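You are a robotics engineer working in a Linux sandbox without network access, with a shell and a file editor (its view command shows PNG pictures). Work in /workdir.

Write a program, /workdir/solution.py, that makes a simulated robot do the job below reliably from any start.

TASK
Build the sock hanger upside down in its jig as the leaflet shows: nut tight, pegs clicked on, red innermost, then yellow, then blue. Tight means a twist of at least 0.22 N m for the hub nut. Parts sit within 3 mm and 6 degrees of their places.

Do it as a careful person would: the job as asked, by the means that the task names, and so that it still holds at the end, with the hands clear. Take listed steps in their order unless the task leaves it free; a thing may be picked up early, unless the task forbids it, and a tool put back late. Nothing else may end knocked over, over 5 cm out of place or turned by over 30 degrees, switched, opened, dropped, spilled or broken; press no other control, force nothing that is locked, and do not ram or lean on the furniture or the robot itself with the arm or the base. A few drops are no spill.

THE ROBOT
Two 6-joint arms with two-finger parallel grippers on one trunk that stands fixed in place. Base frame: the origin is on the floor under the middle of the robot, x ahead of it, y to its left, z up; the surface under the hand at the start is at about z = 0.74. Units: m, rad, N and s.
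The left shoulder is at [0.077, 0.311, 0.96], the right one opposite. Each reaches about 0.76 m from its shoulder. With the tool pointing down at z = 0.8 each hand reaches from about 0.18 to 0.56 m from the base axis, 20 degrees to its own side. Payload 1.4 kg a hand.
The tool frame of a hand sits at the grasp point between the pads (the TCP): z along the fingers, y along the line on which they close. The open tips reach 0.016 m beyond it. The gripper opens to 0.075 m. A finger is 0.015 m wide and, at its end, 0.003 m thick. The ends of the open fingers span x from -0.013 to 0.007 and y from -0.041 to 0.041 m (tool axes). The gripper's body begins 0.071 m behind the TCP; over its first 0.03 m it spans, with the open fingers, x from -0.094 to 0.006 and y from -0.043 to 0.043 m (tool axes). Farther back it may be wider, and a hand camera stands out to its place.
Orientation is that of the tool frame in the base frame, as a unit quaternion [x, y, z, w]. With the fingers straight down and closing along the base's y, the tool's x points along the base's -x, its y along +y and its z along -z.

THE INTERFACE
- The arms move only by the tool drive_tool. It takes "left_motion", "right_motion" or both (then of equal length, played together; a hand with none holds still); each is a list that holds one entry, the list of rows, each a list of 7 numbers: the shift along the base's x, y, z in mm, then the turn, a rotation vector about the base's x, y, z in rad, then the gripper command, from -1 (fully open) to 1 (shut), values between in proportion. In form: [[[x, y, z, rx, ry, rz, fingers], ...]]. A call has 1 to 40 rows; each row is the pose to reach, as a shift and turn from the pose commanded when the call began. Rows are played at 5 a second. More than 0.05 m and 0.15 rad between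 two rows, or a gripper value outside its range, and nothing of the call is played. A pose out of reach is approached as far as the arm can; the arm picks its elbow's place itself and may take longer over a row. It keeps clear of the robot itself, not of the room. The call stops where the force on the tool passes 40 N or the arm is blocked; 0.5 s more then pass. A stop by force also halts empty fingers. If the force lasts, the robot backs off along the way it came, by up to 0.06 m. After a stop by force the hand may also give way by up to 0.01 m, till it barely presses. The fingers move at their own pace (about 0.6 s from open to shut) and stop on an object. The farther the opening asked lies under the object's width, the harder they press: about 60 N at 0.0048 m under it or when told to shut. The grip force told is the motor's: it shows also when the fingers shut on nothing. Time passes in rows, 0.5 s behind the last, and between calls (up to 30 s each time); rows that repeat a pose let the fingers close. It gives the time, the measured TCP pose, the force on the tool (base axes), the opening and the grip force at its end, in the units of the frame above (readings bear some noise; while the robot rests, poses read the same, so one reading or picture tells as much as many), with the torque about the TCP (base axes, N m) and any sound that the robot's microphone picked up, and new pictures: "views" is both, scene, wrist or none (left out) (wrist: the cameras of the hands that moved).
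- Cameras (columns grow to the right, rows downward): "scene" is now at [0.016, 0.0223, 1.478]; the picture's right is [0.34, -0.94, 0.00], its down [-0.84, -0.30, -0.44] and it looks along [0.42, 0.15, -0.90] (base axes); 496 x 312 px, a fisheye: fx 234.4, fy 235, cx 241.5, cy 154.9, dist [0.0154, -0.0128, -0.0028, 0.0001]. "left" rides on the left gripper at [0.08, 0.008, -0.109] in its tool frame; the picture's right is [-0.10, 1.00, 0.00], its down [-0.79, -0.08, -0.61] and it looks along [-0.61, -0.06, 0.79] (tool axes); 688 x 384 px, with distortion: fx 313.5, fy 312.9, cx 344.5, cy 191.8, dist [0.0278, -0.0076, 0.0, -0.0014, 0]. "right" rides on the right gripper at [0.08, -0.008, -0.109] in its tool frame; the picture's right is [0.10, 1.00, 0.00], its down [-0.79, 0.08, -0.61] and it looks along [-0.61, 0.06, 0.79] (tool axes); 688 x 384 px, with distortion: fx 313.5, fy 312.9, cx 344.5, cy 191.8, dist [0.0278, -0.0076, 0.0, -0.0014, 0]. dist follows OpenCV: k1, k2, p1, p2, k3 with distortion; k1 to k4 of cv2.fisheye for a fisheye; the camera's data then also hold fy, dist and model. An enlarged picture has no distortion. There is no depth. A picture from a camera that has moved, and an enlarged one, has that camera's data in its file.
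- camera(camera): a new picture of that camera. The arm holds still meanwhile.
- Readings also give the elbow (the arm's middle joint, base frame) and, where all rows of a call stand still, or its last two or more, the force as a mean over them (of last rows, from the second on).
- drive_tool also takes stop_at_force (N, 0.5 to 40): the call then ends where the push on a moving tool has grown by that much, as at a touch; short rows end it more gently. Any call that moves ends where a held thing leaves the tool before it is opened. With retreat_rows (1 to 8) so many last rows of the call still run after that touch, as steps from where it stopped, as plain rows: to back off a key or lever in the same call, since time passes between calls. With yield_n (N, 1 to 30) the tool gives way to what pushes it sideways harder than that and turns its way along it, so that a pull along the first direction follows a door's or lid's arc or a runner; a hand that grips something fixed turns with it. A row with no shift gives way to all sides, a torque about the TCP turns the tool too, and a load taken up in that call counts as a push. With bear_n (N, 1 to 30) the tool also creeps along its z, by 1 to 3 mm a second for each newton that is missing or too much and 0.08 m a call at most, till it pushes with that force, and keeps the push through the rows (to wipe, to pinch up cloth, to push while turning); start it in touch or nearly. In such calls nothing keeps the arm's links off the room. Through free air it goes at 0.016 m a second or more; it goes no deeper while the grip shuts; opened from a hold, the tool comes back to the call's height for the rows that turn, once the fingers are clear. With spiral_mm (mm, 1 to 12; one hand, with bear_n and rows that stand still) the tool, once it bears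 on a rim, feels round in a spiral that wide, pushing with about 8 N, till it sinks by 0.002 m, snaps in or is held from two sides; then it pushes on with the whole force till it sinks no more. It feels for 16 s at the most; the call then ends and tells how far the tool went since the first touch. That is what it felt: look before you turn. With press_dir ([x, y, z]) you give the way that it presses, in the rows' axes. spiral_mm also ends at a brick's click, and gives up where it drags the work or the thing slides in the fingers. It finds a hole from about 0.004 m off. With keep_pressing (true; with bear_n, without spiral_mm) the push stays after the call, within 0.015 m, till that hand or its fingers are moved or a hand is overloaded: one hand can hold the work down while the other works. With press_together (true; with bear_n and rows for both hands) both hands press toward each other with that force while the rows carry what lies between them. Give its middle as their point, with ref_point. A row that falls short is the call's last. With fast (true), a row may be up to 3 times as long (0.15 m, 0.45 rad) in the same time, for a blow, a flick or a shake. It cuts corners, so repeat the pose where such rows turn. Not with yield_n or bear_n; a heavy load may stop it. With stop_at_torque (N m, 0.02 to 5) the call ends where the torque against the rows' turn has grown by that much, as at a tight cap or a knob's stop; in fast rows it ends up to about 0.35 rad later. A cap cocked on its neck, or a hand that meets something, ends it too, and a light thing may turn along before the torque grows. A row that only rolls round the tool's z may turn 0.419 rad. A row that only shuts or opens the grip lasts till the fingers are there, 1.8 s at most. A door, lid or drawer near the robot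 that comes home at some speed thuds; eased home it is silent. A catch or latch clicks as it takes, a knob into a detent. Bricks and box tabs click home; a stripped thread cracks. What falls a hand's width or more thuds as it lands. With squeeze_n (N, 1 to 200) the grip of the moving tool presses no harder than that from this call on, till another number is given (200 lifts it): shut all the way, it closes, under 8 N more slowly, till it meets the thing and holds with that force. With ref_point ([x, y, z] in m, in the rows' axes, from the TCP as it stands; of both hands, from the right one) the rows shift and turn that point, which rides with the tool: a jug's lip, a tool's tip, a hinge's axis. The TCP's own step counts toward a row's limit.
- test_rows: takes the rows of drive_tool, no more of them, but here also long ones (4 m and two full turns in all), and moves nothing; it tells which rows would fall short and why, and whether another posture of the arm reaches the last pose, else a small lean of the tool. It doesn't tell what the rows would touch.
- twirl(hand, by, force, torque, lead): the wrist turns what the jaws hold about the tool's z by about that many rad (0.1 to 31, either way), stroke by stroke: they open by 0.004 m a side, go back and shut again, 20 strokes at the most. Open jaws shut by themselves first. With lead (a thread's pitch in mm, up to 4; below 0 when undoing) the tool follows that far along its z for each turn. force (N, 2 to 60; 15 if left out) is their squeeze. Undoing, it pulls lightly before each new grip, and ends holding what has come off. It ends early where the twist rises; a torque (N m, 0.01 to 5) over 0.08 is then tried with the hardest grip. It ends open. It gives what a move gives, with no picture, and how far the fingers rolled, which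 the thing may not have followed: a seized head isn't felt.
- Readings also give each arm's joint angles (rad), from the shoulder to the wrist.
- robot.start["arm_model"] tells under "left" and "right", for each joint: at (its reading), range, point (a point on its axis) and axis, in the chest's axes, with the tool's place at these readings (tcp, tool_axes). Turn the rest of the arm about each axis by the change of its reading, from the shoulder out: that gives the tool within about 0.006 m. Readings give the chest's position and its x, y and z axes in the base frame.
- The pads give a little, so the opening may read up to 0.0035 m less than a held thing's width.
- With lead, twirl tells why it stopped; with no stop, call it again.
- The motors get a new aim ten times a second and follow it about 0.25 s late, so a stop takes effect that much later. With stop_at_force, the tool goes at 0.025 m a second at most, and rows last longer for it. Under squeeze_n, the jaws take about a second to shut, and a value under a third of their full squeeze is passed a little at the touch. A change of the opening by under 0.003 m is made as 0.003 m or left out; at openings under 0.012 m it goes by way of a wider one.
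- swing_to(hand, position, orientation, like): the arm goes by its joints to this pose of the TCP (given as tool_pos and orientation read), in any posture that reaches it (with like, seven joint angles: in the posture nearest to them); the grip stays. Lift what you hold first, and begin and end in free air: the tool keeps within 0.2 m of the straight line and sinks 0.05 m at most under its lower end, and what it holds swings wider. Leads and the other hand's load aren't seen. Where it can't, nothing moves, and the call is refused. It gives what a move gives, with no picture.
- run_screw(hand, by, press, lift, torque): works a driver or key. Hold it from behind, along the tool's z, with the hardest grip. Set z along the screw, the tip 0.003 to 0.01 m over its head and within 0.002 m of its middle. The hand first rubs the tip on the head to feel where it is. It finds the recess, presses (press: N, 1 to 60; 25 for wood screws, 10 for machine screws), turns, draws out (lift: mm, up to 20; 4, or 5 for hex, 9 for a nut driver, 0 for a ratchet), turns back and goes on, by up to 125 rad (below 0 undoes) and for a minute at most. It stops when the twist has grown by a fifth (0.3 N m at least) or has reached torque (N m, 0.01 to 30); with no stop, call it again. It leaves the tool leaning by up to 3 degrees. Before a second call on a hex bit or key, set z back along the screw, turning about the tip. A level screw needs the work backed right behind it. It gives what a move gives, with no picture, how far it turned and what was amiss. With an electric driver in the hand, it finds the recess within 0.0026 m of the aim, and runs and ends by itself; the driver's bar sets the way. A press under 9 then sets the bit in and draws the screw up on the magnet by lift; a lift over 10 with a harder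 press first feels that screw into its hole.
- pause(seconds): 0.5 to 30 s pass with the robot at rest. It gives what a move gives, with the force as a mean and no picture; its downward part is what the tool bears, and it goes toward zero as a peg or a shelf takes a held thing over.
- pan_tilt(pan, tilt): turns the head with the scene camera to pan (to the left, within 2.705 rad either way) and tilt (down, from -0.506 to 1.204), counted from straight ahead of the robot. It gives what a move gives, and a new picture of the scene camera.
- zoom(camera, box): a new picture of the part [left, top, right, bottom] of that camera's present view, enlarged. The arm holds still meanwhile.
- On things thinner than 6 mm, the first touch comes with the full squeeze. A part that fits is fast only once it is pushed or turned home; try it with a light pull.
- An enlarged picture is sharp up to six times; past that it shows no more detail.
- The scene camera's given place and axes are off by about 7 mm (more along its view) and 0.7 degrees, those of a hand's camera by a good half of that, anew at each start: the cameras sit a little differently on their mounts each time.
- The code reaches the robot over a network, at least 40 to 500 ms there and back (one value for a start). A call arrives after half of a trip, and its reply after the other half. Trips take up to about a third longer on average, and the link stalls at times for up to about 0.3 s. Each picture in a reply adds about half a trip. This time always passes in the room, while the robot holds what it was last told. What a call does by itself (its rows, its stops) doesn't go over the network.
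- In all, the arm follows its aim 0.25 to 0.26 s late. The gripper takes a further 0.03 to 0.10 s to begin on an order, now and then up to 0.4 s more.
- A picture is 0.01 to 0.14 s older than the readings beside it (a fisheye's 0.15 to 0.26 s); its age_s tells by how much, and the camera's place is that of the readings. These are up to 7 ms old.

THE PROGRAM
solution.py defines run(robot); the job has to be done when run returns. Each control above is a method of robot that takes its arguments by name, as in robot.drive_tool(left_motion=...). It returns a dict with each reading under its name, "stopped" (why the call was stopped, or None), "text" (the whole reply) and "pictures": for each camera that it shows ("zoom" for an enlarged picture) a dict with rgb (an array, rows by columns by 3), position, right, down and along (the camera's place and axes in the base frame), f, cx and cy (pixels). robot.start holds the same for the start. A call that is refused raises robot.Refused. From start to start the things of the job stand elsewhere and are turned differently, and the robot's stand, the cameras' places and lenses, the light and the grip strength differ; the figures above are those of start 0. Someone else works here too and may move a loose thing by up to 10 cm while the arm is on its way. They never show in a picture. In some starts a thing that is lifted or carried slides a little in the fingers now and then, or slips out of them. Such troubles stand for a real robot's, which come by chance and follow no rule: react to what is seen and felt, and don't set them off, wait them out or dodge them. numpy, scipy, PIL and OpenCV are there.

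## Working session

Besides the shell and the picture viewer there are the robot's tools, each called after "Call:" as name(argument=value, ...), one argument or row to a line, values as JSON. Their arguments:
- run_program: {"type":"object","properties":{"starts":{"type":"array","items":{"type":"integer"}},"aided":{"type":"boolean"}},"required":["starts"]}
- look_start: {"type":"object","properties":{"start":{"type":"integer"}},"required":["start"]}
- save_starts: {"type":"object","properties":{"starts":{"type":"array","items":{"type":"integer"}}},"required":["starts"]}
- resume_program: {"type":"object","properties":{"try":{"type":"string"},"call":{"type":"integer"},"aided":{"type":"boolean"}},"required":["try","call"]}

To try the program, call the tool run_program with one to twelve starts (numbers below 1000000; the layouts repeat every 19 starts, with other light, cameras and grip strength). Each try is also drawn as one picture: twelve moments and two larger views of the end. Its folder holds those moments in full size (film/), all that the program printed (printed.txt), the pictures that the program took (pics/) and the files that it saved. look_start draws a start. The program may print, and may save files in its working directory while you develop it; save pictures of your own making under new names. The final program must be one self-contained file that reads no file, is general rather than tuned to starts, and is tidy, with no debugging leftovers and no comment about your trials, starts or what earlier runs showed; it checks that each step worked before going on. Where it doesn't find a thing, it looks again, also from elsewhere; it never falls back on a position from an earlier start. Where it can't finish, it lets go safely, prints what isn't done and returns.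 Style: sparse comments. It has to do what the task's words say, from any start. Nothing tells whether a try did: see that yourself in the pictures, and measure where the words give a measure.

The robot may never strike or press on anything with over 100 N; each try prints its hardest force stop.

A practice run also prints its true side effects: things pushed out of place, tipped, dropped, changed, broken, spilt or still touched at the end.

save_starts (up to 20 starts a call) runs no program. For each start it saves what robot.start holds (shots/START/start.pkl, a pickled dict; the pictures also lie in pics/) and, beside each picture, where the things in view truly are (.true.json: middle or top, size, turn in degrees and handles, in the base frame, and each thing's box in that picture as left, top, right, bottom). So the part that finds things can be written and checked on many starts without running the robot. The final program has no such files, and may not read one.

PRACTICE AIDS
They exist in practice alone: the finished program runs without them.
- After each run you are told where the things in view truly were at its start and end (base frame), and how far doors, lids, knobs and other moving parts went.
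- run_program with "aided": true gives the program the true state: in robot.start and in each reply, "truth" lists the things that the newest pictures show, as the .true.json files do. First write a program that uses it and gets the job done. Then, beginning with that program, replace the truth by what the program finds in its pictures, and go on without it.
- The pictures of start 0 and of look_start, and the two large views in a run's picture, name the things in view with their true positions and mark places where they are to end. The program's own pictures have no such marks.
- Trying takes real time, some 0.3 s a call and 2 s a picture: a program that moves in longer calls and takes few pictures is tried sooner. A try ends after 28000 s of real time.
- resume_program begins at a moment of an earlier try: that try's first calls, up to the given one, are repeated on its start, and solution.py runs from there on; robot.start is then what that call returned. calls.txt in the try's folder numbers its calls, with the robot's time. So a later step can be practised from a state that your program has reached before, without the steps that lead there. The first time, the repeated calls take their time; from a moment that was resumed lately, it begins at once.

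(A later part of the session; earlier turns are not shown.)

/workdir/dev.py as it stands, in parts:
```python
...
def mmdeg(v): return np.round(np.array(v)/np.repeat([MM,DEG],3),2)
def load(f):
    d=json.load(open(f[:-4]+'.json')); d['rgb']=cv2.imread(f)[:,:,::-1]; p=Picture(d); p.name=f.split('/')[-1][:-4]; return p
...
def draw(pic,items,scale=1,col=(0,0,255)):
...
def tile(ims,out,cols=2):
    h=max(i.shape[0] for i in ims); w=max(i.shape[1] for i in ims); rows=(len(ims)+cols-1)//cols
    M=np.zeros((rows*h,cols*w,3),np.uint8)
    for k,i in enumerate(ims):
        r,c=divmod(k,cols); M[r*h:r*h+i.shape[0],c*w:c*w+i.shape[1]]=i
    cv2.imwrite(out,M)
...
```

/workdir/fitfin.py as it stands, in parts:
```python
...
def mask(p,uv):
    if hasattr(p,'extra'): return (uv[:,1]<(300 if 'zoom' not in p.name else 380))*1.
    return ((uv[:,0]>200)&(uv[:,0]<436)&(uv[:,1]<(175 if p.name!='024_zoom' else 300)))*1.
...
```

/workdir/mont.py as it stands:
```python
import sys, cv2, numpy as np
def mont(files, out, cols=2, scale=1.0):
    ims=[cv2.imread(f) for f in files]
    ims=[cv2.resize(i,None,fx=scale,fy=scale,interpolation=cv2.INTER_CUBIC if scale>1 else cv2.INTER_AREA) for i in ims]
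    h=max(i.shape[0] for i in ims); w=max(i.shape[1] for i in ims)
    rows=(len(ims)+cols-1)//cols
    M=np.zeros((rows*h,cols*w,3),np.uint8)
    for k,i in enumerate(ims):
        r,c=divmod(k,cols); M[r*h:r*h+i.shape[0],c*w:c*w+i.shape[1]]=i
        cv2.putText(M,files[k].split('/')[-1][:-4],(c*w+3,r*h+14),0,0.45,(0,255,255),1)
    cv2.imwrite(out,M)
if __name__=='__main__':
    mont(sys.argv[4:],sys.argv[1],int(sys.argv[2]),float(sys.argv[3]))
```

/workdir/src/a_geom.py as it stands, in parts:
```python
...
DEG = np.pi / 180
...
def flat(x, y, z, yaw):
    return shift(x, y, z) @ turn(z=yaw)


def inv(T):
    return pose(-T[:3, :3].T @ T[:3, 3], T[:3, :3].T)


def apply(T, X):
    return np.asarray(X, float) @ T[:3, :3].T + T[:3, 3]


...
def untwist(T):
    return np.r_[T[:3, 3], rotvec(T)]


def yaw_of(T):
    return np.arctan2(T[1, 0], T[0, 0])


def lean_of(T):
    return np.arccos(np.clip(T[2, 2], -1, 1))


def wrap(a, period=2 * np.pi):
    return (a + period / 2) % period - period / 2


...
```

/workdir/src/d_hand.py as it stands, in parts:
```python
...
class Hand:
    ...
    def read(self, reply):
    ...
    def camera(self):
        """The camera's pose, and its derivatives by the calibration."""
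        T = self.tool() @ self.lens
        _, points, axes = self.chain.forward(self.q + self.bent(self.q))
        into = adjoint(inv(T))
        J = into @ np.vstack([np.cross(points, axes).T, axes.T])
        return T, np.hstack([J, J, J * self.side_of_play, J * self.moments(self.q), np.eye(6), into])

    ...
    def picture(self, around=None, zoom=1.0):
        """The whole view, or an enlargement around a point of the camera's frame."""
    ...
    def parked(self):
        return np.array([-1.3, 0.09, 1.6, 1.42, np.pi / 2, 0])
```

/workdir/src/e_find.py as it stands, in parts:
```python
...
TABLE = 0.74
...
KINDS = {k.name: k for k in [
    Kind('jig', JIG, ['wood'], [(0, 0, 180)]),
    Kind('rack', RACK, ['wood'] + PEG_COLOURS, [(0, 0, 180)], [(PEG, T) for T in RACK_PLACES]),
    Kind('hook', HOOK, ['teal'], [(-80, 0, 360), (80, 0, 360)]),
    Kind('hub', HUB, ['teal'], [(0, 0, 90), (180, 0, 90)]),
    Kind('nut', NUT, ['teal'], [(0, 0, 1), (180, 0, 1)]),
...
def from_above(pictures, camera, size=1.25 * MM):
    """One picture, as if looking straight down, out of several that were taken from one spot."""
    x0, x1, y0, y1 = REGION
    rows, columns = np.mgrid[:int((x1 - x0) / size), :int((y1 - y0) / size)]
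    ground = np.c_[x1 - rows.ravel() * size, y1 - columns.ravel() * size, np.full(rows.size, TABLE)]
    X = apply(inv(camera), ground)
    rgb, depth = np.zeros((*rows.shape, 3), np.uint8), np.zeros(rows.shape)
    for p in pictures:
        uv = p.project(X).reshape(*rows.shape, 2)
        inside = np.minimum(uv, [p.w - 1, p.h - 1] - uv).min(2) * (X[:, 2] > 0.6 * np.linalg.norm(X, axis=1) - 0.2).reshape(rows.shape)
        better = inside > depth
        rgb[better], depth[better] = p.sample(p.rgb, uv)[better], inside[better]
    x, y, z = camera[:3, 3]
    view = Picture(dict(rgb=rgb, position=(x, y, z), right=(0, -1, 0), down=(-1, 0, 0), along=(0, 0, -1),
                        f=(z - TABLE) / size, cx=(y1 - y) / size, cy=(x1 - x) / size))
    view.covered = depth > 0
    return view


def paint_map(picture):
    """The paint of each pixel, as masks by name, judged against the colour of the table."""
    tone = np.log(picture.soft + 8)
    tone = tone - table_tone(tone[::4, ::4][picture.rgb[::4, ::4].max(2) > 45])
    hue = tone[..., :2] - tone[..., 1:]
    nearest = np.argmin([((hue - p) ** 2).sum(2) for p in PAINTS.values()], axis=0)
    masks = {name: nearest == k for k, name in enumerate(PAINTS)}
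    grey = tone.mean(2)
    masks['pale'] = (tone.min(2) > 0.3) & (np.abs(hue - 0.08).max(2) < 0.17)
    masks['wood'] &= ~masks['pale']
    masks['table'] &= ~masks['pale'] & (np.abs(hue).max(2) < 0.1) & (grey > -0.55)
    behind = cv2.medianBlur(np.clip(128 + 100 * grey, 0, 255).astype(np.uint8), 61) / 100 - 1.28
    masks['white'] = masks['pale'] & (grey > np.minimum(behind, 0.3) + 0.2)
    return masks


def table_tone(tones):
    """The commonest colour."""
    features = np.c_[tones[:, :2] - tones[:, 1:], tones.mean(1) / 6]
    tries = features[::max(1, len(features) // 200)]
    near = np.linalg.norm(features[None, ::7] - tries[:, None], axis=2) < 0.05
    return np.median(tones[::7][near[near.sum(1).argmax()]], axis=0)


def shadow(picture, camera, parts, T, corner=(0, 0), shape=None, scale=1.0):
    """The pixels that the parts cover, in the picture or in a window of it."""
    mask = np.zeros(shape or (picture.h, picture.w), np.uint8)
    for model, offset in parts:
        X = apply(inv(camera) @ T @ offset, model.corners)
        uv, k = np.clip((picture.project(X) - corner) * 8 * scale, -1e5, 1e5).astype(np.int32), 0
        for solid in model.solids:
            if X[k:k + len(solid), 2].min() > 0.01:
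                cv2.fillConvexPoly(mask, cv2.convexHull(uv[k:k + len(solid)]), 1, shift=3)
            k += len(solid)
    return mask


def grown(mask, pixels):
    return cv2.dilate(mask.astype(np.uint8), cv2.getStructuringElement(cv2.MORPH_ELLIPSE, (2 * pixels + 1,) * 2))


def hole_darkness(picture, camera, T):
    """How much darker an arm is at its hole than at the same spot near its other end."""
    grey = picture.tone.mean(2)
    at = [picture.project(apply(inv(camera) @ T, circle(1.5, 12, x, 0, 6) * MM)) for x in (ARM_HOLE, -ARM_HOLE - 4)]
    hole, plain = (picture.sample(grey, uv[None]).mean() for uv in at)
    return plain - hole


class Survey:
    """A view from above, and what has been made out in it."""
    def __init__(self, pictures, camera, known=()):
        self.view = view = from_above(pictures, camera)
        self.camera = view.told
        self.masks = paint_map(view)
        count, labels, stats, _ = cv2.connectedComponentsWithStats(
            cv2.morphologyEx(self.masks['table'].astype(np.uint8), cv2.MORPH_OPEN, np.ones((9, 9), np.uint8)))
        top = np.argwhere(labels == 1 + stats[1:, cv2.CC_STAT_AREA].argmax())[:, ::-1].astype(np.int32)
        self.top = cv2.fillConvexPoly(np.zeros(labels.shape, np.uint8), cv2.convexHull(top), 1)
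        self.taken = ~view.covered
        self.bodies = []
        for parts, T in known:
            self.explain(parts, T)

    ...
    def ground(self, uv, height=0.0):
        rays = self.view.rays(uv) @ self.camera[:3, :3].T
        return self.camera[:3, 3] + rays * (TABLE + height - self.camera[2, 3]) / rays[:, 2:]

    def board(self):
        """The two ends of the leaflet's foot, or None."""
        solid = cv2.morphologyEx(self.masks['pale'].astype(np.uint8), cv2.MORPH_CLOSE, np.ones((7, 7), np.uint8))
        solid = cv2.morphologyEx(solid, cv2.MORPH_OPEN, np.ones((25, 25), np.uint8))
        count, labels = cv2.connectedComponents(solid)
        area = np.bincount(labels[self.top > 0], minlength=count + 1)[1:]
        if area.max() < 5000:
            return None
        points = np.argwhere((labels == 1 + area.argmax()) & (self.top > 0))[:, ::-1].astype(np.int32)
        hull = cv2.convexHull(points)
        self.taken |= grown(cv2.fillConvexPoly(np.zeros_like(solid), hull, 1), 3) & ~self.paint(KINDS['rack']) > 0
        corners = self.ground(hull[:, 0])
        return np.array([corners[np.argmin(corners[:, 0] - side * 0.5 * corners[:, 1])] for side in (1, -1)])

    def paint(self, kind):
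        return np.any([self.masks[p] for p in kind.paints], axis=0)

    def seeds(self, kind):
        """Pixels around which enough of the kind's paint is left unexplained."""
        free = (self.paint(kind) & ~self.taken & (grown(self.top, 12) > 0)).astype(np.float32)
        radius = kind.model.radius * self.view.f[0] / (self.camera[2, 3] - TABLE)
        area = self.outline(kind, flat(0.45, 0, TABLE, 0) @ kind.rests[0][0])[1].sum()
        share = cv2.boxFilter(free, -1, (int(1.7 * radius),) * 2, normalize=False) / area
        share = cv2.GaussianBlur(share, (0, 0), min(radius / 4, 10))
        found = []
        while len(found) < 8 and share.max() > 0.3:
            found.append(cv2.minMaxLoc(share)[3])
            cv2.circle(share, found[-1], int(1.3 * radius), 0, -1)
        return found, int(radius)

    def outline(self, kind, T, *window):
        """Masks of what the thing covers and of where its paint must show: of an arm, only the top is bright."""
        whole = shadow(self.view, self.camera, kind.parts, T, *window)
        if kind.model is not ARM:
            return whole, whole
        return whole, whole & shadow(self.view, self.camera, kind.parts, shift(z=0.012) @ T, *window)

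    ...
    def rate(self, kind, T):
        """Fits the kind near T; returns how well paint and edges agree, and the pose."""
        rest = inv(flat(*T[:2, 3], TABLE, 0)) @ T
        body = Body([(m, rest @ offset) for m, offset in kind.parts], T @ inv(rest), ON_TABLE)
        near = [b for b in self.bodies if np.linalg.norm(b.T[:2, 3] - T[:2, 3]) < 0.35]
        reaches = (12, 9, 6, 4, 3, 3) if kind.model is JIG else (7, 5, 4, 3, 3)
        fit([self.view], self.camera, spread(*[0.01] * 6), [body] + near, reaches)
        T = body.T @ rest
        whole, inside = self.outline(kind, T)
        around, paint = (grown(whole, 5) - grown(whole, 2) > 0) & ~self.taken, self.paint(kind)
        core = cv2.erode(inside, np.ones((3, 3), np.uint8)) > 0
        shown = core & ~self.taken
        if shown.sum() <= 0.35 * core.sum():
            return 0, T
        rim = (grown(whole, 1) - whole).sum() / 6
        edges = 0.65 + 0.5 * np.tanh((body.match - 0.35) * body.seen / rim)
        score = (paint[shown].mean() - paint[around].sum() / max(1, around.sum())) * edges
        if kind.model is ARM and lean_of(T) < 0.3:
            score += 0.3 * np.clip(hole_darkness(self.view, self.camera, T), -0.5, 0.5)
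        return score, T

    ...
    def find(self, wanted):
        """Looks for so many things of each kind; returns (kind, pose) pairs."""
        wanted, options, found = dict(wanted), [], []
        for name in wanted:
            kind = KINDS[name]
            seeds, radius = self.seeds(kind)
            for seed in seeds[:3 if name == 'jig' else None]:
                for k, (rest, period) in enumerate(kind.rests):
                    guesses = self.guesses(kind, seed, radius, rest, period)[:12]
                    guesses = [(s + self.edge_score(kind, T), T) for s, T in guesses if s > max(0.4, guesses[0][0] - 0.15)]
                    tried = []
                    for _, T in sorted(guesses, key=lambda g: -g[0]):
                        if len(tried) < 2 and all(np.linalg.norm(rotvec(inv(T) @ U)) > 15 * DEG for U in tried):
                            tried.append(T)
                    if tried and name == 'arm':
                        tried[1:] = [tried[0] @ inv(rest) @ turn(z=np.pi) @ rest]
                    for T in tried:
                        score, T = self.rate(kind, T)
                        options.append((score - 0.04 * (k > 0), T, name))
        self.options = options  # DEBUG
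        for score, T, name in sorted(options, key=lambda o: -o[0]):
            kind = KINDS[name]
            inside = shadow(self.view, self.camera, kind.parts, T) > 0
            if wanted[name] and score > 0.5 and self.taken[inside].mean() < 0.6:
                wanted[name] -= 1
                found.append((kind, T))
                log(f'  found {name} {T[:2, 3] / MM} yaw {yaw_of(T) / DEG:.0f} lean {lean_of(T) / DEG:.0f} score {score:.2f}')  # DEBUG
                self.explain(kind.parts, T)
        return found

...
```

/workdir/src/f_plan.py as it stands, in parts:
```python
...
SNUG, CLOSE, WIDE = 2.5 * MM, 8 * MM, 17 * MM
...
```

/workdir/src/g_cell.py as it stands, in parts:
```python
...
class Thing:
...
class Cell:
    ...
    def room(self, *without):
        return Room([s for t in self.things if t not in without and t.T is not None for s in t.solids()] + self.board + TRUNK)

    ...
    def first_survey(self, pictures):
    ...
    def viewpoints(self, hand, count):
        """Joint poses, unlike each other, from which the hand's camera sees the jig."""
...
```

Call:
run_program(
  starts=[0,5,6,7,8,9,10],
)

```text
start 0: the program crashed; ended at 20 s after 17 calls; force stops 0; side effects: none; picture: runs/014_start0/film.png
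truly, at the start (base frame, m): hanger hook middle [0.334, 0.129, 0.751], turned -25.0 degrees; hanger hub middle [0.534, -0.196, 0.747], turned -2.0 degrees; hanger arm middle [0.597, 0.262, 0.75], turned -72.0 degrees; hanger arm middle [0.449, -0.465, 0.75], turned 19.0 degrees; hanger arm middle [0.423, 0.373, 0.75], turned -12.0 degrees; hanger arm middle [0.475, -0.607, 0.75], turned 34.0 degrees; hub nut middle [0.318, -0.06, 0.75], turned 170.0 degrees; hanger peg middle [0.463, 0.227, 0.791], turned 4.0 degrees; hanger peg middle [0.56, -0.331, 0.791], turned -5.0 degrees; hanger peg middle [0.519, -0.284, 0.791], turned -5.0 degrees; hanger peg middle [0.469, 0.139, 0.791], turned 4.0 degrees; hanger peg middle [0.512, -0.371, 0.791], turned -5.0 degrees; hanger peg middle [0.421, 0.18, 0.791], turned 4.0 degrees; hanger peg middle [0.557, -0.375, 0.791], turned -5.0 degrees; hanger peg middle [0.424, 0.136, 0.791], turned 4.0 degrees; hanger peg middle [0.564, -0.287, 0.791], turned -5.0 degrees
truly, at the end (base frame, m): hanger hook middle [0.334, 0.129, 0.751], turned -25.0 degrees; hanger hub middle [0.534, -0.196, 0.747], turned -2.0 degrees; hanger arm middle [0.597, 0.262, 0.75], turned -72.0 degrees; hanger arm middle [0.449, -0.465, 0.75], turned 19.0 degrees; hanger arm middle [0.423, 0.373, 0.75], turned -12.0 degrees; hanger arm middle [0.475, -0.607, 0.75], turned 34.0 degrees; hub nut middle [0.318, -0.06, 0.75], turned 170.0 degrees; hanger peg middle [0.463, 0.227, 0.791], turned 4.0 degrees; hanger peg middle [0.56, -0.331, 0.791], turned -5.0 degrees; hanger peg middle [0.519, -0.284, 0.791], turned -5.0 degrees; hanger peg middle [0.469, 0.139, 0.791], turned 4.0 degrees; hanger peg middle [0.512, -0.371, 0.791], turned -5.0 degrees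; hanger peg middle [0.421, 0.18, 0.791], turned 4.0 degrees; hanger peg middle [0.557, -0.375, 0.791], turned -5.0 degrees; hanger peg middle [0.424, 0.136, 0.791], turned 4.0 degrees; hanger peg middle [0.564, -0.287, 0.791], turned -5.0 degrees
Traceback (most recent call last):
  File "solution.py", line 1318, in run
    c.calibrate(h)
    ~~~~~~~~~~~^^^
  File "solution.py", line 1289, in calibrate
    raise Trouble(f'the {hand.side} hand could not make out the jig')
<run_path>.Trouble: the left hand could not make out the jig

start 5: the program crashed; ended at 20 s after 17 calls; force stops 0; side effects: none; picture: runs/014_start5/film.png
truly, at the start (base frame, m): hanger hook middle [0.251, 0.053, 0.751], turned -23.0 degrees; hanger hub middle [0.242, -0.15, 0.747], turned 69.0 degrees; hanger arm middle [0.38, 0.242, 0.75], turned -10.0 degrees; hanger arm middle [0.321, -0.391, 0.75], turned 102.0 degrees; hanger arm middle [0.411, 0.325, 0.75], turned 29.0 degrees; hanger arm middle [0.536, -0.56, 0.75], turned 13.0 degrees; hub nut middle [0.348, -0.564, 0.75], turned -25.0 degrees; hanger peg middle [0.412, 0.162, 0.791], turned 8.0 degrees; hanger peg middle [0.486, -0.409, 0.791], turned 3.0 degrees; hanger peg middle [0.439, -0.367, 0.791], turned 3.0 degrees; hanger peg middle [0.424, 0.075, 0.791], turned 8.0 degrees; hanger peg middle [0.444, -0.455, 0.791], turned 3.0 degrees; hanger peg middle [0.374, 0.112, 0.791], turned 8.0 degrees; hanger peg middle [0.489, -0.452, 0.791], turned 3.0 degrees; hanger peg middle [0.38, 0.069, 0.791], turned 8.0 degrees; hanger peg middle [0.483, -0.365, 0.791], turned 3.0 degrees
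truly, at the end (base frame, m): hanger hook middle [0.251, 0.053, 0.751], turned -23.0 degrees; hanger hub middle [0.242, -0.15, 0.747], turned 69.0 degrees; hanger arm middle [0.38, 0.242, 0.75], turned -10.0 degrees; hanger arm middle [0.321, -0.391, 0.75], turned 102.0 degrees; hanger arm middle [0.411, 0.325, 0.75], turned 29.0 degrees; hanger arm middle [0.536, -0.56, 0.75], turned 13.0 degrees; hub nut middle [0.348, -0.564, 0.75], turned -25.0 degrees; hanger peg middle [0.412, 0.162, 0.791], turned 8.0 degrees; hanger peg middle [0.486, -0.409, 0.791], turned 3.0 degrees; hanger peg middle [0.439, -0.367, 0.791], turned 3.0 degrees; hanger peg middle [0.424, 0.075, 0.791], turned 8.0 degrees; hanger peg middle [0.444, -0.455, 0.791], turned 3.0 degrees; hanger peg middle [0.374, 0.112, 0.791], turned 8.0 degrees; hanger peg middle [0.489, -0.452, 0.791], turned 3.0 degrees; hanger peg middle [0.38, 0.069, 0.791], turned 8.0 degrees; hanger peg middle [0.483, -0.365, 0.791], turned 3.0 degrees
Traceback (most recent call last):
  File "solution.py", line 1318, in run
    c.calibrate(h)
    ~~~~~~~~~~~^^^
  File "solution.py", line 1289, in calibrate
    raise Trouble(f'the {hand.side} hand could not make out the jig')
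<run_path>.Trouble: the left hand could not make out the jig

start 6: the program crashed; ended at 17 s after 17 calls; force stops 0; side effects: none; picture: runs/014_start6/film.png
truly, at the start (base frame, m): hanger hook middle [0.236, 0.1, 0.751], turned -2.0 degrees; hanger hub middle [0.301, -0.483, 0.747], turned -110.0 degrees; hanger arm middle [0.302, 0.331, 0.75], turned 157.0 degrees; hanger arm middle [0.48, -0.435, 0.75], turned -33.0 degrees; hanger arm middle [0.512, 0.329, 0.75], turned -167.0 degrees; hanger arm middle [0.278, -0.286, 0.75], turned 42.0 degrees; hub nut middle [0.25, -0.018, 0.75], turned 84.0 degrees; hanger peg middle [0.46, 0.242, 0.791], turned 0.0 degrees; hanger peg middle [0.453, -0.248, 0.791], turned 29.0 degrees; hanger peg middle [0.392, -0.232, 0.791], turned 29.0 degrees; hanger peg middle [0.461, 0.154, 0.791], turned 0.0 degrees; hanger peg middle [0.436, -0.308, 0.791], turned 29.0 degrees; hanger peg middle [0.415, 0.197, 0.791], turned 0.0 degrees; hanger peg middle [0.475, -0.286, 0.791], turned 29.0 degrees; hanger peg middle [0.416, 0.153, 0.791], turned 0.0 degrees; hanger peg middle [0.432, -0.21, 0.791], turned 29.0 degrees
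truly, at the end (base frame, m): hanger hook middle [0.236, 0.1, 0.751], turned -2.0 degrees; hanger hub middle [0.301, -0.483, 0.747], turned -110.0 degrees; hanger arm middle [0.302, 0.331, 0.75], turned 157.0 degrees; hanger arm middle [0.48, -0.435, 0.75], turned -33.0 degrees; hanger arm middle [0.512, 0.329, 0.75], turned -167.0 degrees; hanger arm middle [0.278, -0.286, 0.75], turned 42.0 degrees; hub nut middle [0.25, -0.018, 0.75], turned 84.0 degrees; hanger peg middle [0.46, 0.242, 0.791], turned 0.0 degrees; hanger peg middle [0.453, -0.248, 0.791], turned 29.0 degrees; hanger peg middle [0.392, -0.232, 0.791], turned 29.0 degrees; hanger peg middle [0.461, 0.154, 0.791], turned 0.0 degrees; hanger peg middle [0.436, -0.308, 0.791], turned 29.0 degrees; hanger peg middle [0.415, 0.197, 0.791], turned 0.0 degrees; hanger peg middle [0.475, -0.286, 0.791], turned 29.0 degrees; hanger peg middle [0.416, 0.153, 0.791], turned 0.0 degrees; hanger peg middle [0.432, -0.21, 0.791], turned 29.0 degrees
Traceback (most recent call last):
  File "solution.py", line 1315, in run
    c.first_survey(c.scene_pictures())
    ~~~~~~~~~~~~~~^^^^^^^^^^^^^^^^^^^^
  File "solution.py", line 1187, in first_survey
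    raise Trouble('the jig was not found')
<run_path>.Trouble: the jig was not found

start 7: the program crashed; ended at 23 s after 17 calls; force stops 0; side effects: none; picture: runs/014_start7/film.png
truly, at the start (base frame, m): hanger hook middle [0.274, 0.083, 0.751], turned 33.0 degrees; hanger hub middle [0.26, -0.266, 0.747], turned -18.0 degrees; hanger arm middle [0.352, 0.279, 0.75], turned 166.0 degrees; hanger arm middle [0.487, -0.6, 0.75], turned -130.0 degrees; hanger arm middle [0.329, 0.352, 0.75], turned -165.0 degrees; hanger arm middle [0.506, -0.457, 0.75], turned -28.0 degrees; hub nut middle [0.284, -0.497, 0.75], turned 13.0 degrees; hanger peg middle [0.444, 0.175, 0.791], turned 13.0 degrees; hanger peg middle [0.5, -0.325, 0.791], turned -22.0 degrees; hanger peg middle [0.475, -0.267, 0.791], turned -22.0 degrees; hanger peg middle [0.464, 0.089, 0.791], turned 13.0 degrees; hanger peg middle [0.442, -0.349, 0.791], turned -22.0 degrees; hanger peg middle [0.41, 0.122, 0.791], turned 13.0 degrees; hanger peg middle [0.483, -0.366, 0.791], turned -22.0 degrees; hanger peg middle [0.42, 0.079, 0.791], turned 13.0 degrees; hanger peg middle [0.517, -0.284, 0.791], turned -22.0 degrees
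truly, at the end (base frame, m): hanger hook middle [0.274, 0.083, 0.751], turned 33.0 degrees; hanger hub middle [0.26, -0.266, 0.747], turned -18.0 degrees; hanger arm middle [0.352, 0.279, 0.75], turned 166.0 degrees; hanger arm middle [0.487, -0.6, 0.75], turned -130.0 degrees; hanger arm middle [0.329, 0.352, 0.75], turned -165.0 degrees; hanger arm middle [0.506, -0.457, 0.75], turned -28.0 degrees; hub nut middle [0.284, -0.497, 0.75], turned 13.0 degrees; hanger peg middle [0.444, 0.175, 0.791], turned 13.0 degrees; hanger peg middle [0.5, -0.325, 0.791], turned -22.0 degrees; hanger peg middle [0.475, -0.267, 0.791], turned -22.0 degrees; hanger peg middle [0.464, 0.089, 0.791], turned 13.0 degrees; hanger peg middle [0.442, -0.349, 0.791], turned -22.0 degrees; hanger peg middle [0.41, 0.122, 0.791], turned 13.0 degrees; hanger peg middle [0.483, -0.366, 0.791], turned -22.0 degrees; hanger peg middle [0.42, 0.079, 0.791], turned 13.0 degrees; hanger peg middle [0.517, -0.284, 0.791], turned -22.0 degrees
Traceback (most recent call last):
  File "solution.py", line 1318, in run
    c.calibrate(h)
    ~~~~~~~~~~~^^^
  File "solution.py", line 1289, in calibrate
    raise Trouble(f'the {hand.side} hand could not make out the jig')
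<run_path>.Trouble: the left hand could not make out the jig

start 8: the program crashed; ended at 26 s after 17 calls; force stops 0; side effects: none; picture: runs/014_start8/film.png
truly, at the start (base frame, m): hanger hook middle [0.325, 0.286, 0.751], turned 6.0 degrees; hanger hub middle [0.359, -0.351, 0.747], turned 110.0 degrees; hanger arm middle [0.477, 0.187, 0.75], turned -4.0 degrees; hanger arm middle [0.602, -0.262, 0.75], turned -80.0 degrees; hanger arm middle [0.46, 0.509, 0.75], turned 126.0 degrees; hanger arm middle [0.336, -0.217, 0.75], turned 76.0 degrees; hub nut middle [0.503, -0.047, 0.75], turned 127.0 degrees; hanger peg middle [0.451, 0.357, 0.791], turned 24.0 degrees; hanger peg middle [0.532, -0.211, 0.791], turned 2.0 degrees; hanger peg middle [0.485, -0.169, 0.791], turned 2.0 degrees; hanger peg middle [0.487, 0.277, 0.791], turned 24.0 degrees; hanger peg middle [0.489, -0.257, 0.791], turned 2.0 degrees; hanger peg middle [0.428, 0.299, 0.791], turned 24.0 degrees; hanger peg middle [0.533, -0.255, 0.791], turned 2.0 degrees; hanger peg middle [0.446, 0.259, 0.791], turned 24.0 degrees; hanger peg middle [0.53, -0.167, 0.791], turned 2.0 degrees
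truly, at the end (base frame, m): hanger hook middle [0.325, 0.286, 0.751], turned 6.0 degrees; hanger hub middle [0.359, -0.351, 0.747], turned 110.0 degrees; hanger arm middle [0.477, 0.187, 0.75], turned -4.0 degrees; hanger arm middle [0.602, -0.262, 0.75], turned -80.0 degrees; hanger arm middle [0.46, 0.509, 0.75], turned 126.0 degrees; hanger arm middle [0.336, -0.217, 0.75], turned 76.0 degrees; hub nut middle [0.503, -0.047, 0.75], turned 127.0 degrees; hanger peg middle [0.451, 0.357, 0.791], turned 24.0 degrees; hanger peg middle [0.532, -0.211, 0.791], turned 2.0 degrees; hanger peg middle [0.485, -0.169, 0.791], turned 2.0 degrees; hanger peg middle [0.487, 0.277, 0.791], turned 24.0 degrees; hanger peg middle [0.489, -0.257, 0.791], turned 2.0 degrees; hanger peg middle [0.428, 0.299, 0.791], turned 24.0 degrees; hanger peg middle [0.533, -0.255, 0.791], turned 2.0 degrees; hanger peg middle [0.446, 0.259, 0.791], turned 24.0 degrees; hanger peg middle [0.53, -0.167, 0.791], turned 2.0 degrees
Traceback (most recent call last):
  File "solution.py", line 1318, in run
    c.calibrate(h)
    ~~~~~~~~~~~^^^
  File "solution.py", line 1289, in calibrate
    raise Trouble(f'the {hand.side} hand could not make out the jig')
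<run_path>.Trouble: the left hand could not make out the jig

start 9: the program crashed; ended at 27 s after 17 calls; force stops 0; side effects: none; picture: runs/014_start9/film.png
truly, at the start (base frame, m): hanger hook middle [0.327, 0.173, 0.751], turned -30.0 degrees; hanger hub middle [0.305, -0.076, 0.747], turned 145.0 degrees; hanger arm middle [0.299, 0.4, 0.75], turned -85.0 degrees; hanger arm middle [0.37, -0.533, 0.75], turned 103.0 degrees; hanger arm middle [0.373, 0.484, 0.75], turned -95.0 degrees; hanger arm middle [0.332, -0.286, 0.75], turned 86.0 degrees; hub nut middle [0.656, -0.26, 0.75], turned -18.0 degrees; hanger peg middle [0.504, 0.325, 0.791], turned -13.0 degrees; hanger peg middle [0.488, -0.162, 0.791], turned 12.0 degrees; hanger peg middle [0.435, -0.128, 0.791], turned 12.0 degrees; hanger peg middle [0.484, 0.239, 0.791], turned -13.0 degrees; hanger peg middle [0.453, -0.214, 0.791], turned 12.0 degrees; hanger peg middle [0.45, 0.292, 0.791], turned -13.0 degrees; hanger peg middle [0.497, -0.205, 0.791], turned 12.0 degrees; hanger peg middle [0.44, 0.249, 0.791], turned -13.0 degrees; hanger peg middle [0.479, -0.119, 0.791], turned 12.0 degrees
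truly, at the end (base frame, m): hanger hook middle [0.327, 0.173, 0.751], turned -30.0 degrees; hanger hub middle [0.305, -0.076, 0.747], turned 145.0 degrees; hanger arm middle [0.299, 0.4, 0.75], turned -85.0 degrees; hanger arm middle [0.37, -0.533, 0.75], turned 103.0 degrees; hanger arm middle [0.373, 0.484, 0.75], turned -95.0 degrees; hanger arm middle [0.332, -0.286, 0.75], turned 86.0 degrees; hub nut middle [0.656, -0.26, 0.75], turned -18.0 degrees; hanger peg middle [0.504, 0.325, 0.791], turned -13.0 degrees; hanger peg middle [0.488, -0.162, 0.791], turned 12.0 degrees; hanger peg middle [0.435, -0.128, 0.791], turned 12.0 degrees; hanger peg middle [0.484, 0.239, 0.791], turned -13.0 degrees; hanger peg middle [0.453, -0.214, 0.791], turned 12.0 degrees; hanger peg middle [0.45, 0.292, 0.791], turned -13.0 degrees; hanger peg middle [0.497, -0.205, 0.791], turned 12.0 degrees; hanger peg middle [0.44, 0.249, 0.791], turned -13.0 degrees; hanger peg middle [0.479, -0.119, 0.791], turned 12.0 degrees
Traceback (most recent call last):
  File "solution.py", line 1318, in run
    c.calibrate(h)
    ~~~~~~~~~~~^^^
  File "solution.py", line 1289, in calibrate
    raise Trouble(f'the {hand.side} hand could not make out the jig')
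<run_path>.Trouble: the left hand could not make out the jig

start 10: the program crashed; ended at 27 s after 17 calls; force stops 0; side effects: none; picture: runs/014_start10/film.png
truly, at the start (base frame, m): hanger hook middle [0.313, 0.23, 0.751], turned -9.0 degrees; hanger hub middle [0.286, -0.154, 0.747], turned 71.0 degrees; hanger arm middle [0.295, 0.461, 0.75], turned -109.0 degrees; hanger arm middle [0.481, -0.406, 0.75], turned -28.0 degrees; hanger arm middle [0.472, 0.456, 0.75], turned 52.0 degrees; hanger arm middle [0.199, -0.488, 0.75], turned -86.0 degrees; hub nut middle [0.299, -0.251, 0.75], turned -23.0 degrees; hanger peg middle [0.437, 0.28, 0.791], turned 13.0 degrees; hanger peg middle [0.43, -0.255, 0.791], turned -10.0 degrees; hanger peg middle [0.393, -0.204, 0.791], turned -10.0 degrees; hanger peg middle [0.457, 0.194, 0.791], turned 13.0 degrees; hanger peg middle [0.378, -0.29, 0.791], turned -10.0 degrees; hanger peg middle [0.404, 0.226, 0.791], turned 13.0 degrees; hanger peg middle [0.423, -0.298, 0.791], turned -10.0 degrees; hanger peg middle [0.414, 0.184, 0.791], turned 13.0 degrees; hanger peg middle [0.438, -0.211, 0.791], turned -10.0 degrees
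truly, at the end (base frame, m): hanger hook middle [0.313, 0.23, 0.751], turned -9.0 degrees; hanger hub middle [0.286, -0.154, 0.747], turned 71.0 degrees; hanger arm middle [0.295, 0.461, 0.75], turned -109.0 degrees; hanger arm middle [0.481, -0.406, 0.75], turned -28.0 degrees; hanger arm middle [0.472, 0.456, 0.75], turned 52.0 degrees; hanger arm middle [0.199, -0.488, 0.75], turned -86.0 degrees; hub nut middle [0.299, -0.251, 0.75], turned -23.0 degrees; hanger peg middle [0.437, 0.28, 0.791], turned 13.0 degrees; hanger peg middle [0.43, -0.255, 0.791], turned -10.0 degrees; hanger peg middle [0.393, -0.204, 0.791], turned -10.0 degrees; hanger peg middle [0.457, 0.194, 0.791], turned 13.0 degrees; hanger peg middle [0.378, -0.29, 0.791], turned -10.0 degrees; hanger peg middle [0.404, 0.226, 0.791], turned 13.0 degrees; hanger peg middle [0.423, -0.298, 0.791], turned -10.0 degrees; hanger peg middle [0.414, 0.184, 0.791], turned 13.0 degrees; hanger peg middle [0.438, -0.211, 0.791], turned -10.0 degrees
Traceback (most recent call last):
  File "solution.py", line 1318, in run
    c.calibrate(h)
    ~~~~~~~~~~~^^^
  File "solution.py", line 1289, in calibrate
    raise Trouble(f'the {hand.side} hand could not make out the jig')
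<run_path>.Trouble: the left hand could not make out the jig
```

```bash
cd /workdir; cat >> dev.py <<'EOF'
def offline(d):
    n=int(d.split('start')[1])%19
    class R: start=pickle.load(open(f'/workdir/shots/{n}/start.pkl','rb'))
    c=Cell(R); pics=[load(f) for f in sorted(glob.glob(d+'/pics/*zoom.png'))]; pics=[p for p in pics if p.h==496][:4]
    if os.path.exists(d+'/survey.pkl'):
        sv=pickle.load(open(d+'/survey.pkl','rb')); c.things=[Thing(KINDS[k],T) for k,T in sv['things']]; c.jig=c.things[0]; c.board=sv['board']
    for h in c.hands: h.q=h.parked()
    return c,pics
EOF
cat > dbg.py <<'EOF'
c=None
from dev import *
np.set_printoptions(precision=2)
c,p=offline('runs/014_start0'); h=c.hands[0]
r=c.room(); print(c.board); cv2.imwrite('v/m.png',np.clip((r.maps[SNUG][::-1,::-1]-.74)*1500,0,255))
print(len(c.viewpoints(h,8)))
c,p=offline('runs/014_start6'); s=Survey(p,p[0].told); print(s.board()); s.find({'jig':1}); print([o[0] for o in s.options])
cv2.imwrite('v/n.png',s.view.rgb[:,:,::-1])
EOF
python3 dbg.py; python3 mont.py v/m.png 2 .6 v/m.png v/n.png
```

```text
[array([[ 0.72,  0.1 ,  0.72],
       [ 0.8 ,  0.11,  1.05],
       [ 0.92,  0.12,  1.05],
       [ 0.92,  0.12,  0.72],
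       [ 0.75, -0.21,  0.73],
       [ 0.83, -0.21,  1.06],
       [ 0.95, -0.2 ,  1.06],
       [ 0.95, -0.2 ,  0.73]])]
0
None
[][ WARN:0@1.243] global loadsave.cpp:1063 imwrite_ Unsupported depth image for selected encoder is fallbacked to CV_8U.
```

View /workdir/v/m.png

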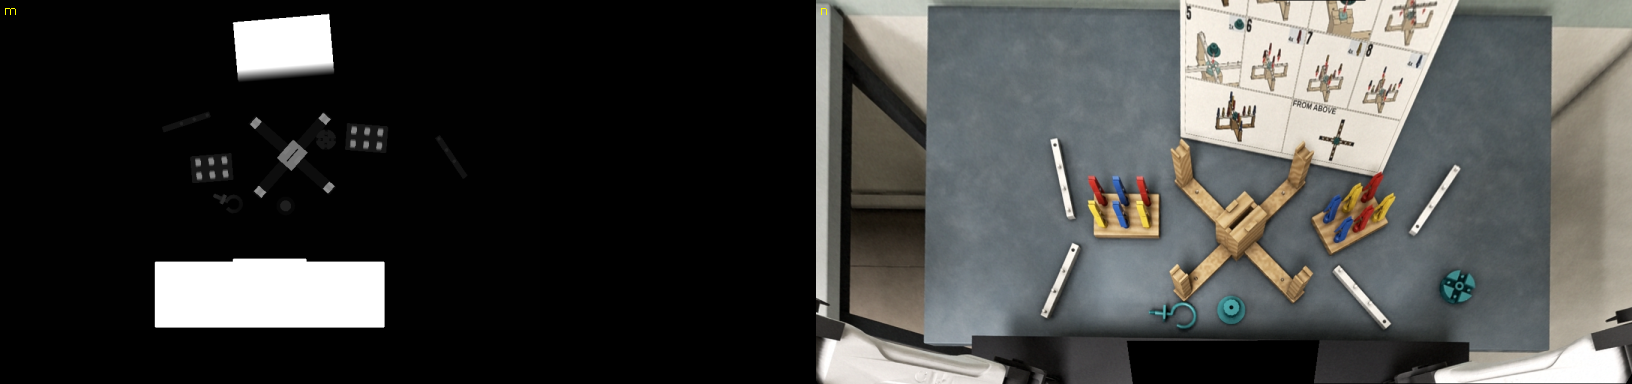

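```bash
cd /workdir; python3 - <<'EOF'
s=open('src/e_find.py').read()
a=s.index("def table_tone("); b=s.index("def shadow(")
s=s[:a]+s[b:]
s=s.replace("def paint_map(picture):","def paint_map(picture, middle):").replace("judged against the colour of the table.","judged against the colour of the table's middle.")
s=s.replace("tone = tone - table_tone(tone[::4, ::4][picture.rgb[::4, ::4].max(2) > 45])","tone = tone - np.median(tone[middle & (picture.rgb.max(2) > 50)], axis=0)")
s=s.replace("self.masks = paint_map(view)","self.masks = paint_map(view, view.middle)")
s=s.replace("    view.covered = depth > 0\n","    view.covered = depth > 0\n    view.middle = (np.abs(ground[:, :2] - [0.42, 0]) < [0.2, 0.62]).all(1).reshape(rows.shape)\n")
open('src/e_find.py','w').write(s)
EOF
cat > sv.py <<'EOF'
from dev import *
import io,contextlib
np.set_printoptions(precision=1)
ims=[]
for d in sys.argv[2:]:
    c,p=offline(d); out=[]
    globals()['log']=lambda *a: out.append(a[0].split())
    import dev; dev.log=log
    S0=dev.Survey
    class SS(S0):
        def __init__(s,*a): S0.__init__(s,*a); globals()['last']=s
    dev.Survey=SS
    try: c.first_survey(p)
    except Trouble as e: print(e)
    dev.Survey=S0; s=last
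    n=int(d.split('start')[1])%19; tr=json.load(open(f'shots/{n}/pics/000_scene.true.json'))['things']; bad=[]
    for t in tr:
        nm=t['name'].split()[-1]; cand=[x for x in c.things if x.name.endswith(nm)]
        if not cand: bad.append(nm); continue
        x=min(cand,key=lambda x:np.linalg.norm(apply(x.T,x.model.centre)[:2]-t['centre'][:2]))
        e=np.linalg.norm(apply(x.T,x.model.centre)[:2]-t['centre'][:2]); a=wrap(yaw_of(x.T)/DEG-t['yaw'],dict(arm=360,hook=360,hub=90,nut=.1,peg=180)[nm])
        if e>.03 or abs(a)>5 or abs(lean_of(x.T)/DEG-t['tilt'])>5: bad.append((nm,round(e,3),round(a)))
    print(d[5:],len(c.things),' '.join(o[1]+':'+o[-1] for o in out),mmdeg(untwist(inv(p[0].told)@c.scene_fix@p[0].told)),'board',round(np.linalg.norm(c.board[0][0]-c.board[0][4]),2) if c.board else None,'BAD' if bad or len(c.things)!=22 else '',bad)
    pickle.dump(dict(things=[(t.name,t.T) for t in c.things],board=c.board),open(d+'/survey.pkl','wb'))
    if sys.argv[1]!='-':
        ims.append(draw(s.view,[(t.model,inv(s.camera)@t.T) for t in c.things])[100:])
        lab=np.zeros_like(s.view.rgb)
        for n,cc in dict(table=(90,90,90),wood=(60,130,190),yellow=(0,255,255),red=(0,0,255),blue=(255,0,0),teal=(160,160,0),pale=(180,180,180),white=(255,255,255)).items(): lab[s.masks[n]]=cc
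        if sys.argv[1]=='m': ims.append(lab[100:])
if ims: tile(ims,'v/m.png',1)
EOF
python3 sv.py - runs/014_start{6,5,7} & python3 sv.py - runs/014_start{8,9,10}; wait; python3 sv.py m runs/014_start0
```

```text
the jig was not found
014_start6 0  [0. 0. 0. 0. 0. 0.] board None BAD ['hook', 'hub', 'arm', 'arm', 'arm', 'arm', 'nut', 'peg', 'peg', 'peg', 'peg', 'peg', 'peg', 'peg', 'peg', 'peg']
014_start5 21 jig:1.00 rack:1.06 rack:1.06 arm:1.12 arm:1.12 hub:1.12 nut:1.01 arm:1.00 hook:0.77 [-0.1 -3.6 -6.2 -0.3  0.2 -0.1] board 0.43 BAD [('arm', np.float64(0.103), 39)]
014_start7 21 jig:1.05 rack:1.08 rack:1.06 arm:1.17 hub:1.09 arm:1.06 arm:1.03 nut:1.02 hook:0.81 [ 0.  -2.5 -4.4 -0.3 -0.   0. ] board 0.43 BAD [('arm', np.float64(0.085), -30)]
014_start8 22 jig:1.02 rack:1.04 rack:1.03 arm:1.14 arm:1.11 arm:1.09 hub:1.08 arm:1.03 nut:1.01 hook:0.75 [-0.1  1.2  2.2 -0.1  0.2 -0.1] board 0.44  []
014_start9 22 jig:0.79 rack:1.04 rack:1.03 arm:1.13 arm:1.10 hub:1.10 arm:1.08 nut:1.00 arm:1.00 hook:0.78 [ -0.1  -7.3 -13.2   0.1   0.4  -0.2] board 0.43  []
014_start10 22 jig:0.82 rack:1.06 rack:1.05 arm:1.13 hub:1.09 arm:1.08 arm:1.07 nut:1.04 hook:0.79 arm:0.53 [  0.1  -7.1 -12.7   0.1  -0.2   0.1] board 0.43 BAD [('arm', np.float64(0.073), 180)]
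014_start0 20 jig:0.88 rack:1.04 rack:1.01 arm:1.10 arm:1.09 hub:1.06 nut:1.02 hook:0.76 [-0.1  5.4 10.  -0.3  0.5 -0.3] board 0.31 BAD [('arm', np.float64(0.143), 15), ('arm', np.float64(0.194), -60)]
```

View /workdir/v/m.png

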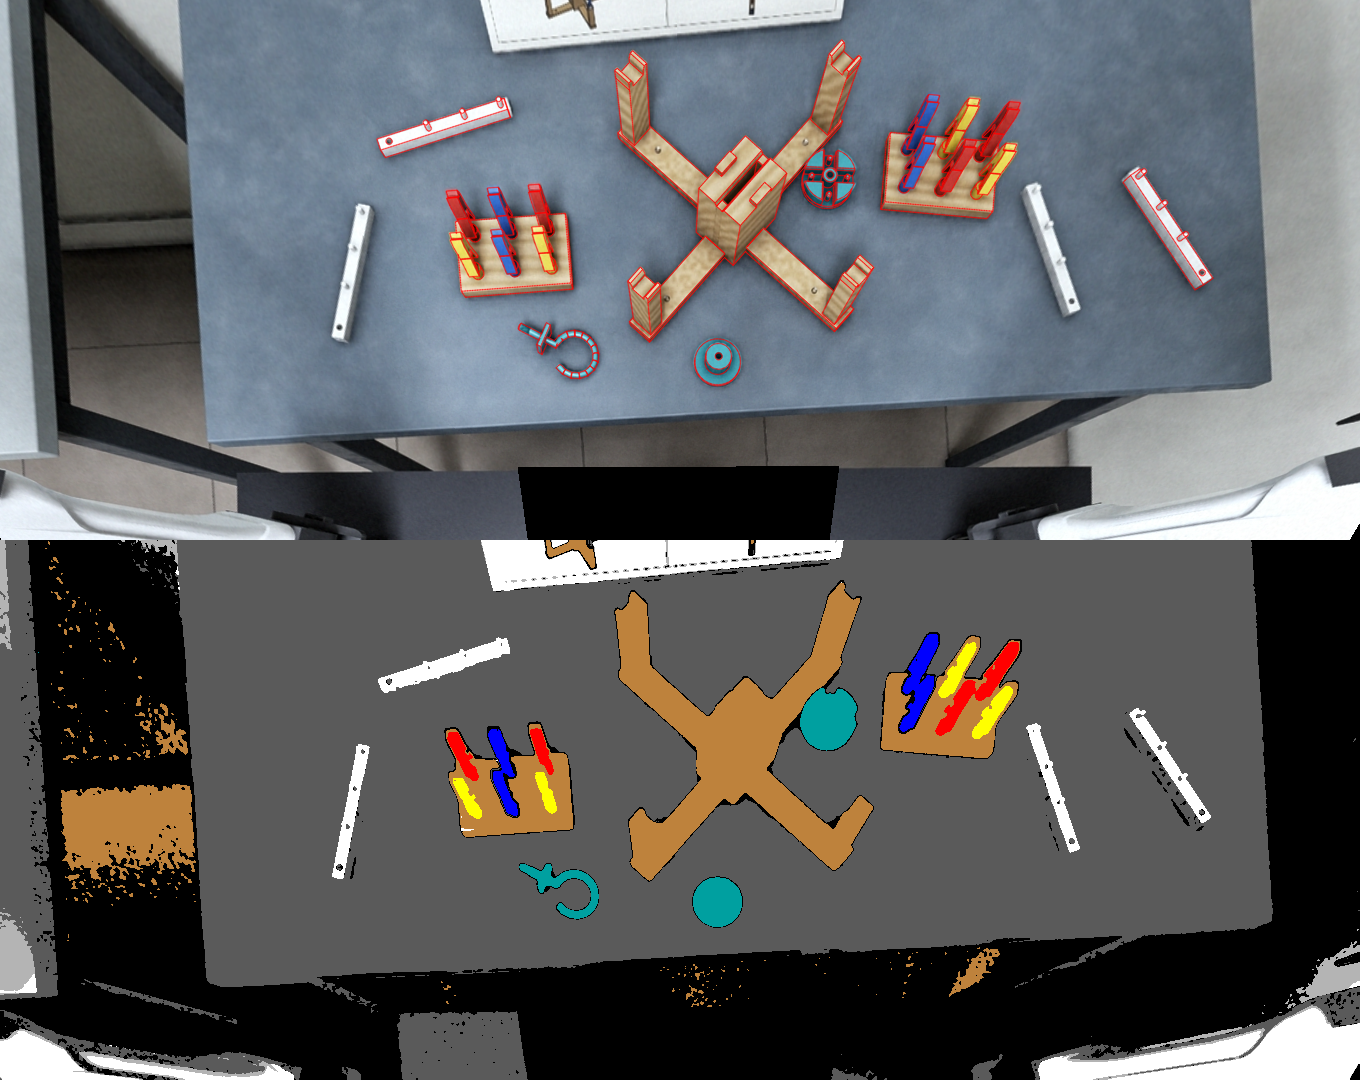

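```bash
cd /workdir; python3 - <<'EOF'
s=open('src/e_find.py').read()
a=s.index("    def board("); b=s.index("    def outline(")
s=s[:a]+'''    def board(self):
        """The two ends of the leaflet's foot, or None."""
        sheet = largest(cv2.morphologyEx(self.masks['pale'].astype(np.uint8), cv2.MORPH_CLOSE, square(7)) & self.top)
        if sheet.sum() < 4000:
            return None
        sheet = largest(cv2.morphologyEx(filled(sheet) & ~self.bare, cv2.MORPH_OPEN, square(29)))
        if sheet.sum() < 4000:
            return None
        self.taken |= grown(filled(sheet), 3) > 0
        self.taken &= ~self.paint(KINDS['rack'])
        corners = self.ground(np.argwhere(sheet)[:, ::-1])
        return np.array([corners[np.argmin(corners[:, 0] - side * 0.5 * corners[:, 1])] for side in (1, -1)])

    def paint(self, kind):
        return np.any([self.masks[p] for p in kind.paints], axis=0)

    def seeds(self, kind, radius):
        """Pixels around which enough of the kind's paint is left unexplained."""
        free = (self.paint(kind) & ~self.taken & (grown(self.top, 12) > 0)).astype(np.uint8)
        area = self.outline(kind, flat(0.45, 0, TABLE, 0) @ kind.rests[0][0])[1].sum()
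        count, labels, stats, centres = cv2.connectedComponentsWithStats(cv2.morphologyEx(free, cv2.MORPH_CLOSE, square(5)))
        found = []
        for k in 1 + np.argsort(-stats[1:, cv2.CC_STAT_AREA])[:8]:
            if stats[k, cv2.CC_STAT_AREA] > 0.25 * area:
                found.append(centres[k])
                pixels = np.argwhere(labels == k)[:, ::-1].astype(np.float32)
                if np.linalg.norm(pixels - centres[k], axis=1).max() > 1.35 * radius + 5 and len(pixels) > 1.2 * area:
                    parts = min(6, 2 + int(len(pixels) / area))
                    found += list(cv2.kmeans(pixels, parts, None, (cv2.TERM_CRITERIA_MAX_ITER, 10, 0), 1, cv2.KMEANS_PP_CENTERS)[2])
        return [tuple(int(v) for v in seed) for seed in found]

'''+s[b:]
s=s.replace('''def hole_darkness(''','''def square(side):
    return np.ones((side, side), np.uint8)


def largest(mask):
    count, labels = cv2.connectedComponents(mask)
    return (labels == 1 + np.bincount(labels.ravel(), minlength=count + 1)[1:].argmax()).astype(np.uint8)


def filled(mask):
    return cv2.fillConvexPoly(np.zeros_like(mask), cv2.convexHull(cv2.findNonZero(mask)), 1) if mask.any() else mask


def hole_darkness(''')
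a=s.index("        count, labels, stats, _ = cv2.connectedComponentsWithStats(\n"); b=s.index("        self.taken = ~view.covered")
s=s[:a]+'''        self.bare = largest(cv2.morphologyEx(self.masks['table'].astype(np.uint8), cv2.MORPH_OPEN, square(5)))
        self.top = filled(self.bare | self.masks['table'] & view.middle)
'''+s[b:]
s=s.replace("""            seeds, radius = self.seeds(kind)
            for seed in seeds[:3 if name == 'jig' else None]:""","""            radius = int(kind.model.radius * self.view.f[0] / (self.camera[2, 3] - TABLE))
            for seed in self.seeds(kind, radius):""")
s=s.replace("np.ones((3, 3), np.uint8)","square(3)")
s=s.replace("        self.taken &= ~self.paint(KINDS['rack'])\n","").replace("self.taken |= grown(filled(sheet), 3) > 0","self.taken |= (grown(filled(sheet), 3) > 0) & ~self.paint(KINDS['rack'])")
open('src/e_find.py','w').write(s)
EOF
python3 sv.py - runs/014_start{0,5,7} runs/013_start{2,3} & python3 sv.py - runs/014_start{8,9,10} runs/013_start4; wait; python3 sv.py m runs/014_start6
```

```text
014_start8 22 jig:1.02 rack:1.04 rack:1.03 arm:1.14 arm:1.11 arm:1.09 hub:1.08 arm:1.03 nut:1.01 hook:0.76 [-0.1  1.2  2.2 -0.1  0.2 -0.1] board 0.44  []
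014_start9 22 jig:0.79 rack:1.04 rack:1.03 arm:1.14 hub:1.10 arm:1.10 arm:1.08 nut:1.00 arm:1.00 hook:0.77 [ -0.1  -7.3 -13.2   0.1   0.4  -0.2] board 0.43  []
014_start10 21 jig:0.82 rack:1.06 rack:1.05 arm:1.13 hub:1.09 arm:1.08 nut:1.04 arm:0.98 hook:0.79 [  0.1  -7.1 -12.7   0.1  -0.2   0.1] board 0.43 BAD [('arm', np.float64(0.301), 58)]
013_start4 22 jig:0.99 rack:1.06 rack:1.04 arm:1.15 arm:1.15 hub:1.11 arm:1.04 arm:1.04 nut:0.98 hook:0.77 [ 0.1 -3.4 -6.1  0.  -0.2  0.1] board 0.43  []
014_start0 22 jig:0.88 rack:1.04 rack:1.01 arm:1.12 arm:1.10 arm:1.09 arm:1.08 hub:1.07 nut:1.02 hook:0.76 [-0.1  5.4 10.  -0.3  0.5 -0.3] board 0.44  []
014_start5 22 jig:1.00 rack:1.06 rack:1.06 arm:1.12 arm:1.12 hub:1.12 arm:1.04 arm:1.01 nut:1.01 hook:0.76 [-0.1 -3.6 -6.2 -0.3  0.2 -0.1] board 0.43  []
014_start7 22 jig:1.05 rack:1.08 rack:1.06 arm:1.17 hub:1.09 arm:1.06 arm:1.03 nut:1.02 arm:1.00 hook:0.82 [ 0.  -2.5 -4.4 -0.3 -0.   0. ] board 0.43  []
013_start2 22 jig:1.03 rack:1.04 rack:1.03 arm:1.12 hub:1.09 arm:1.03 nut:1.00 arm:1.00 hook:0.79 arm:0.77 [ 0.1  0.7  1.4 -0.3 -0.3  0.2] board 0.44  []
013_start3 22 jig:1.04 rack:1.05 rack:1.01 arm:1.15 arm:1.11 arm:1.09 hub:1.08 arm:1.06 nut:1.02 hook:0.76 [-0.  -1.9 -3.2 -0.4  0.1 -0. ] board 0.44  []Traceback (most recent call last):
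  File "/workdir/sv.py", line 6, in <module>
    c,p=offline(d); out=[]
        ~~~~~~~^^^
  File "/workdir/dev.py", line 102, in offline
    sv=pickle.load(open(d+'/survey.pkl','rb')); c.things=[Thing(KINDS[k],T) for k,T in sv['things']]; c.jig=c.things[0]; c.board=sv['board']
                                                                                                            ~~~~~~~~^^^
IndexError: list index out of range
```

```bash
cd /workdir; rm runs/014_start6/survey.pkl; python3 sv.py m runs/014_start10 ; cp v/m.png v/n.png; python3 sv.py m runs/014_start6; python3 mont.py v/m.png 2 .55 v/n.png v/m.png
```

```text
014_start10 21 jig:0.82 rack:1.06 rack:1.05 arm:1.13 hub:1.09 arm:1.08 nut:1.04 arm:0.98 hook:0.79 [  0.1  -7.1 -12.7   0.1  -0.2   0.1] board 0.43 BAD [('arm', np.float64(0.301), 58)]
014_start6 22 jig:1.01 rack:1.04 rack:1.02 arm:1.19 arm:1.13 hub:1.11 arm:1.09 nut:1.04 arm:1.00 hook:0.82 [-0.1 -2.6 -4.7  0.1  0.2 -0.1] board 0.43  []
```

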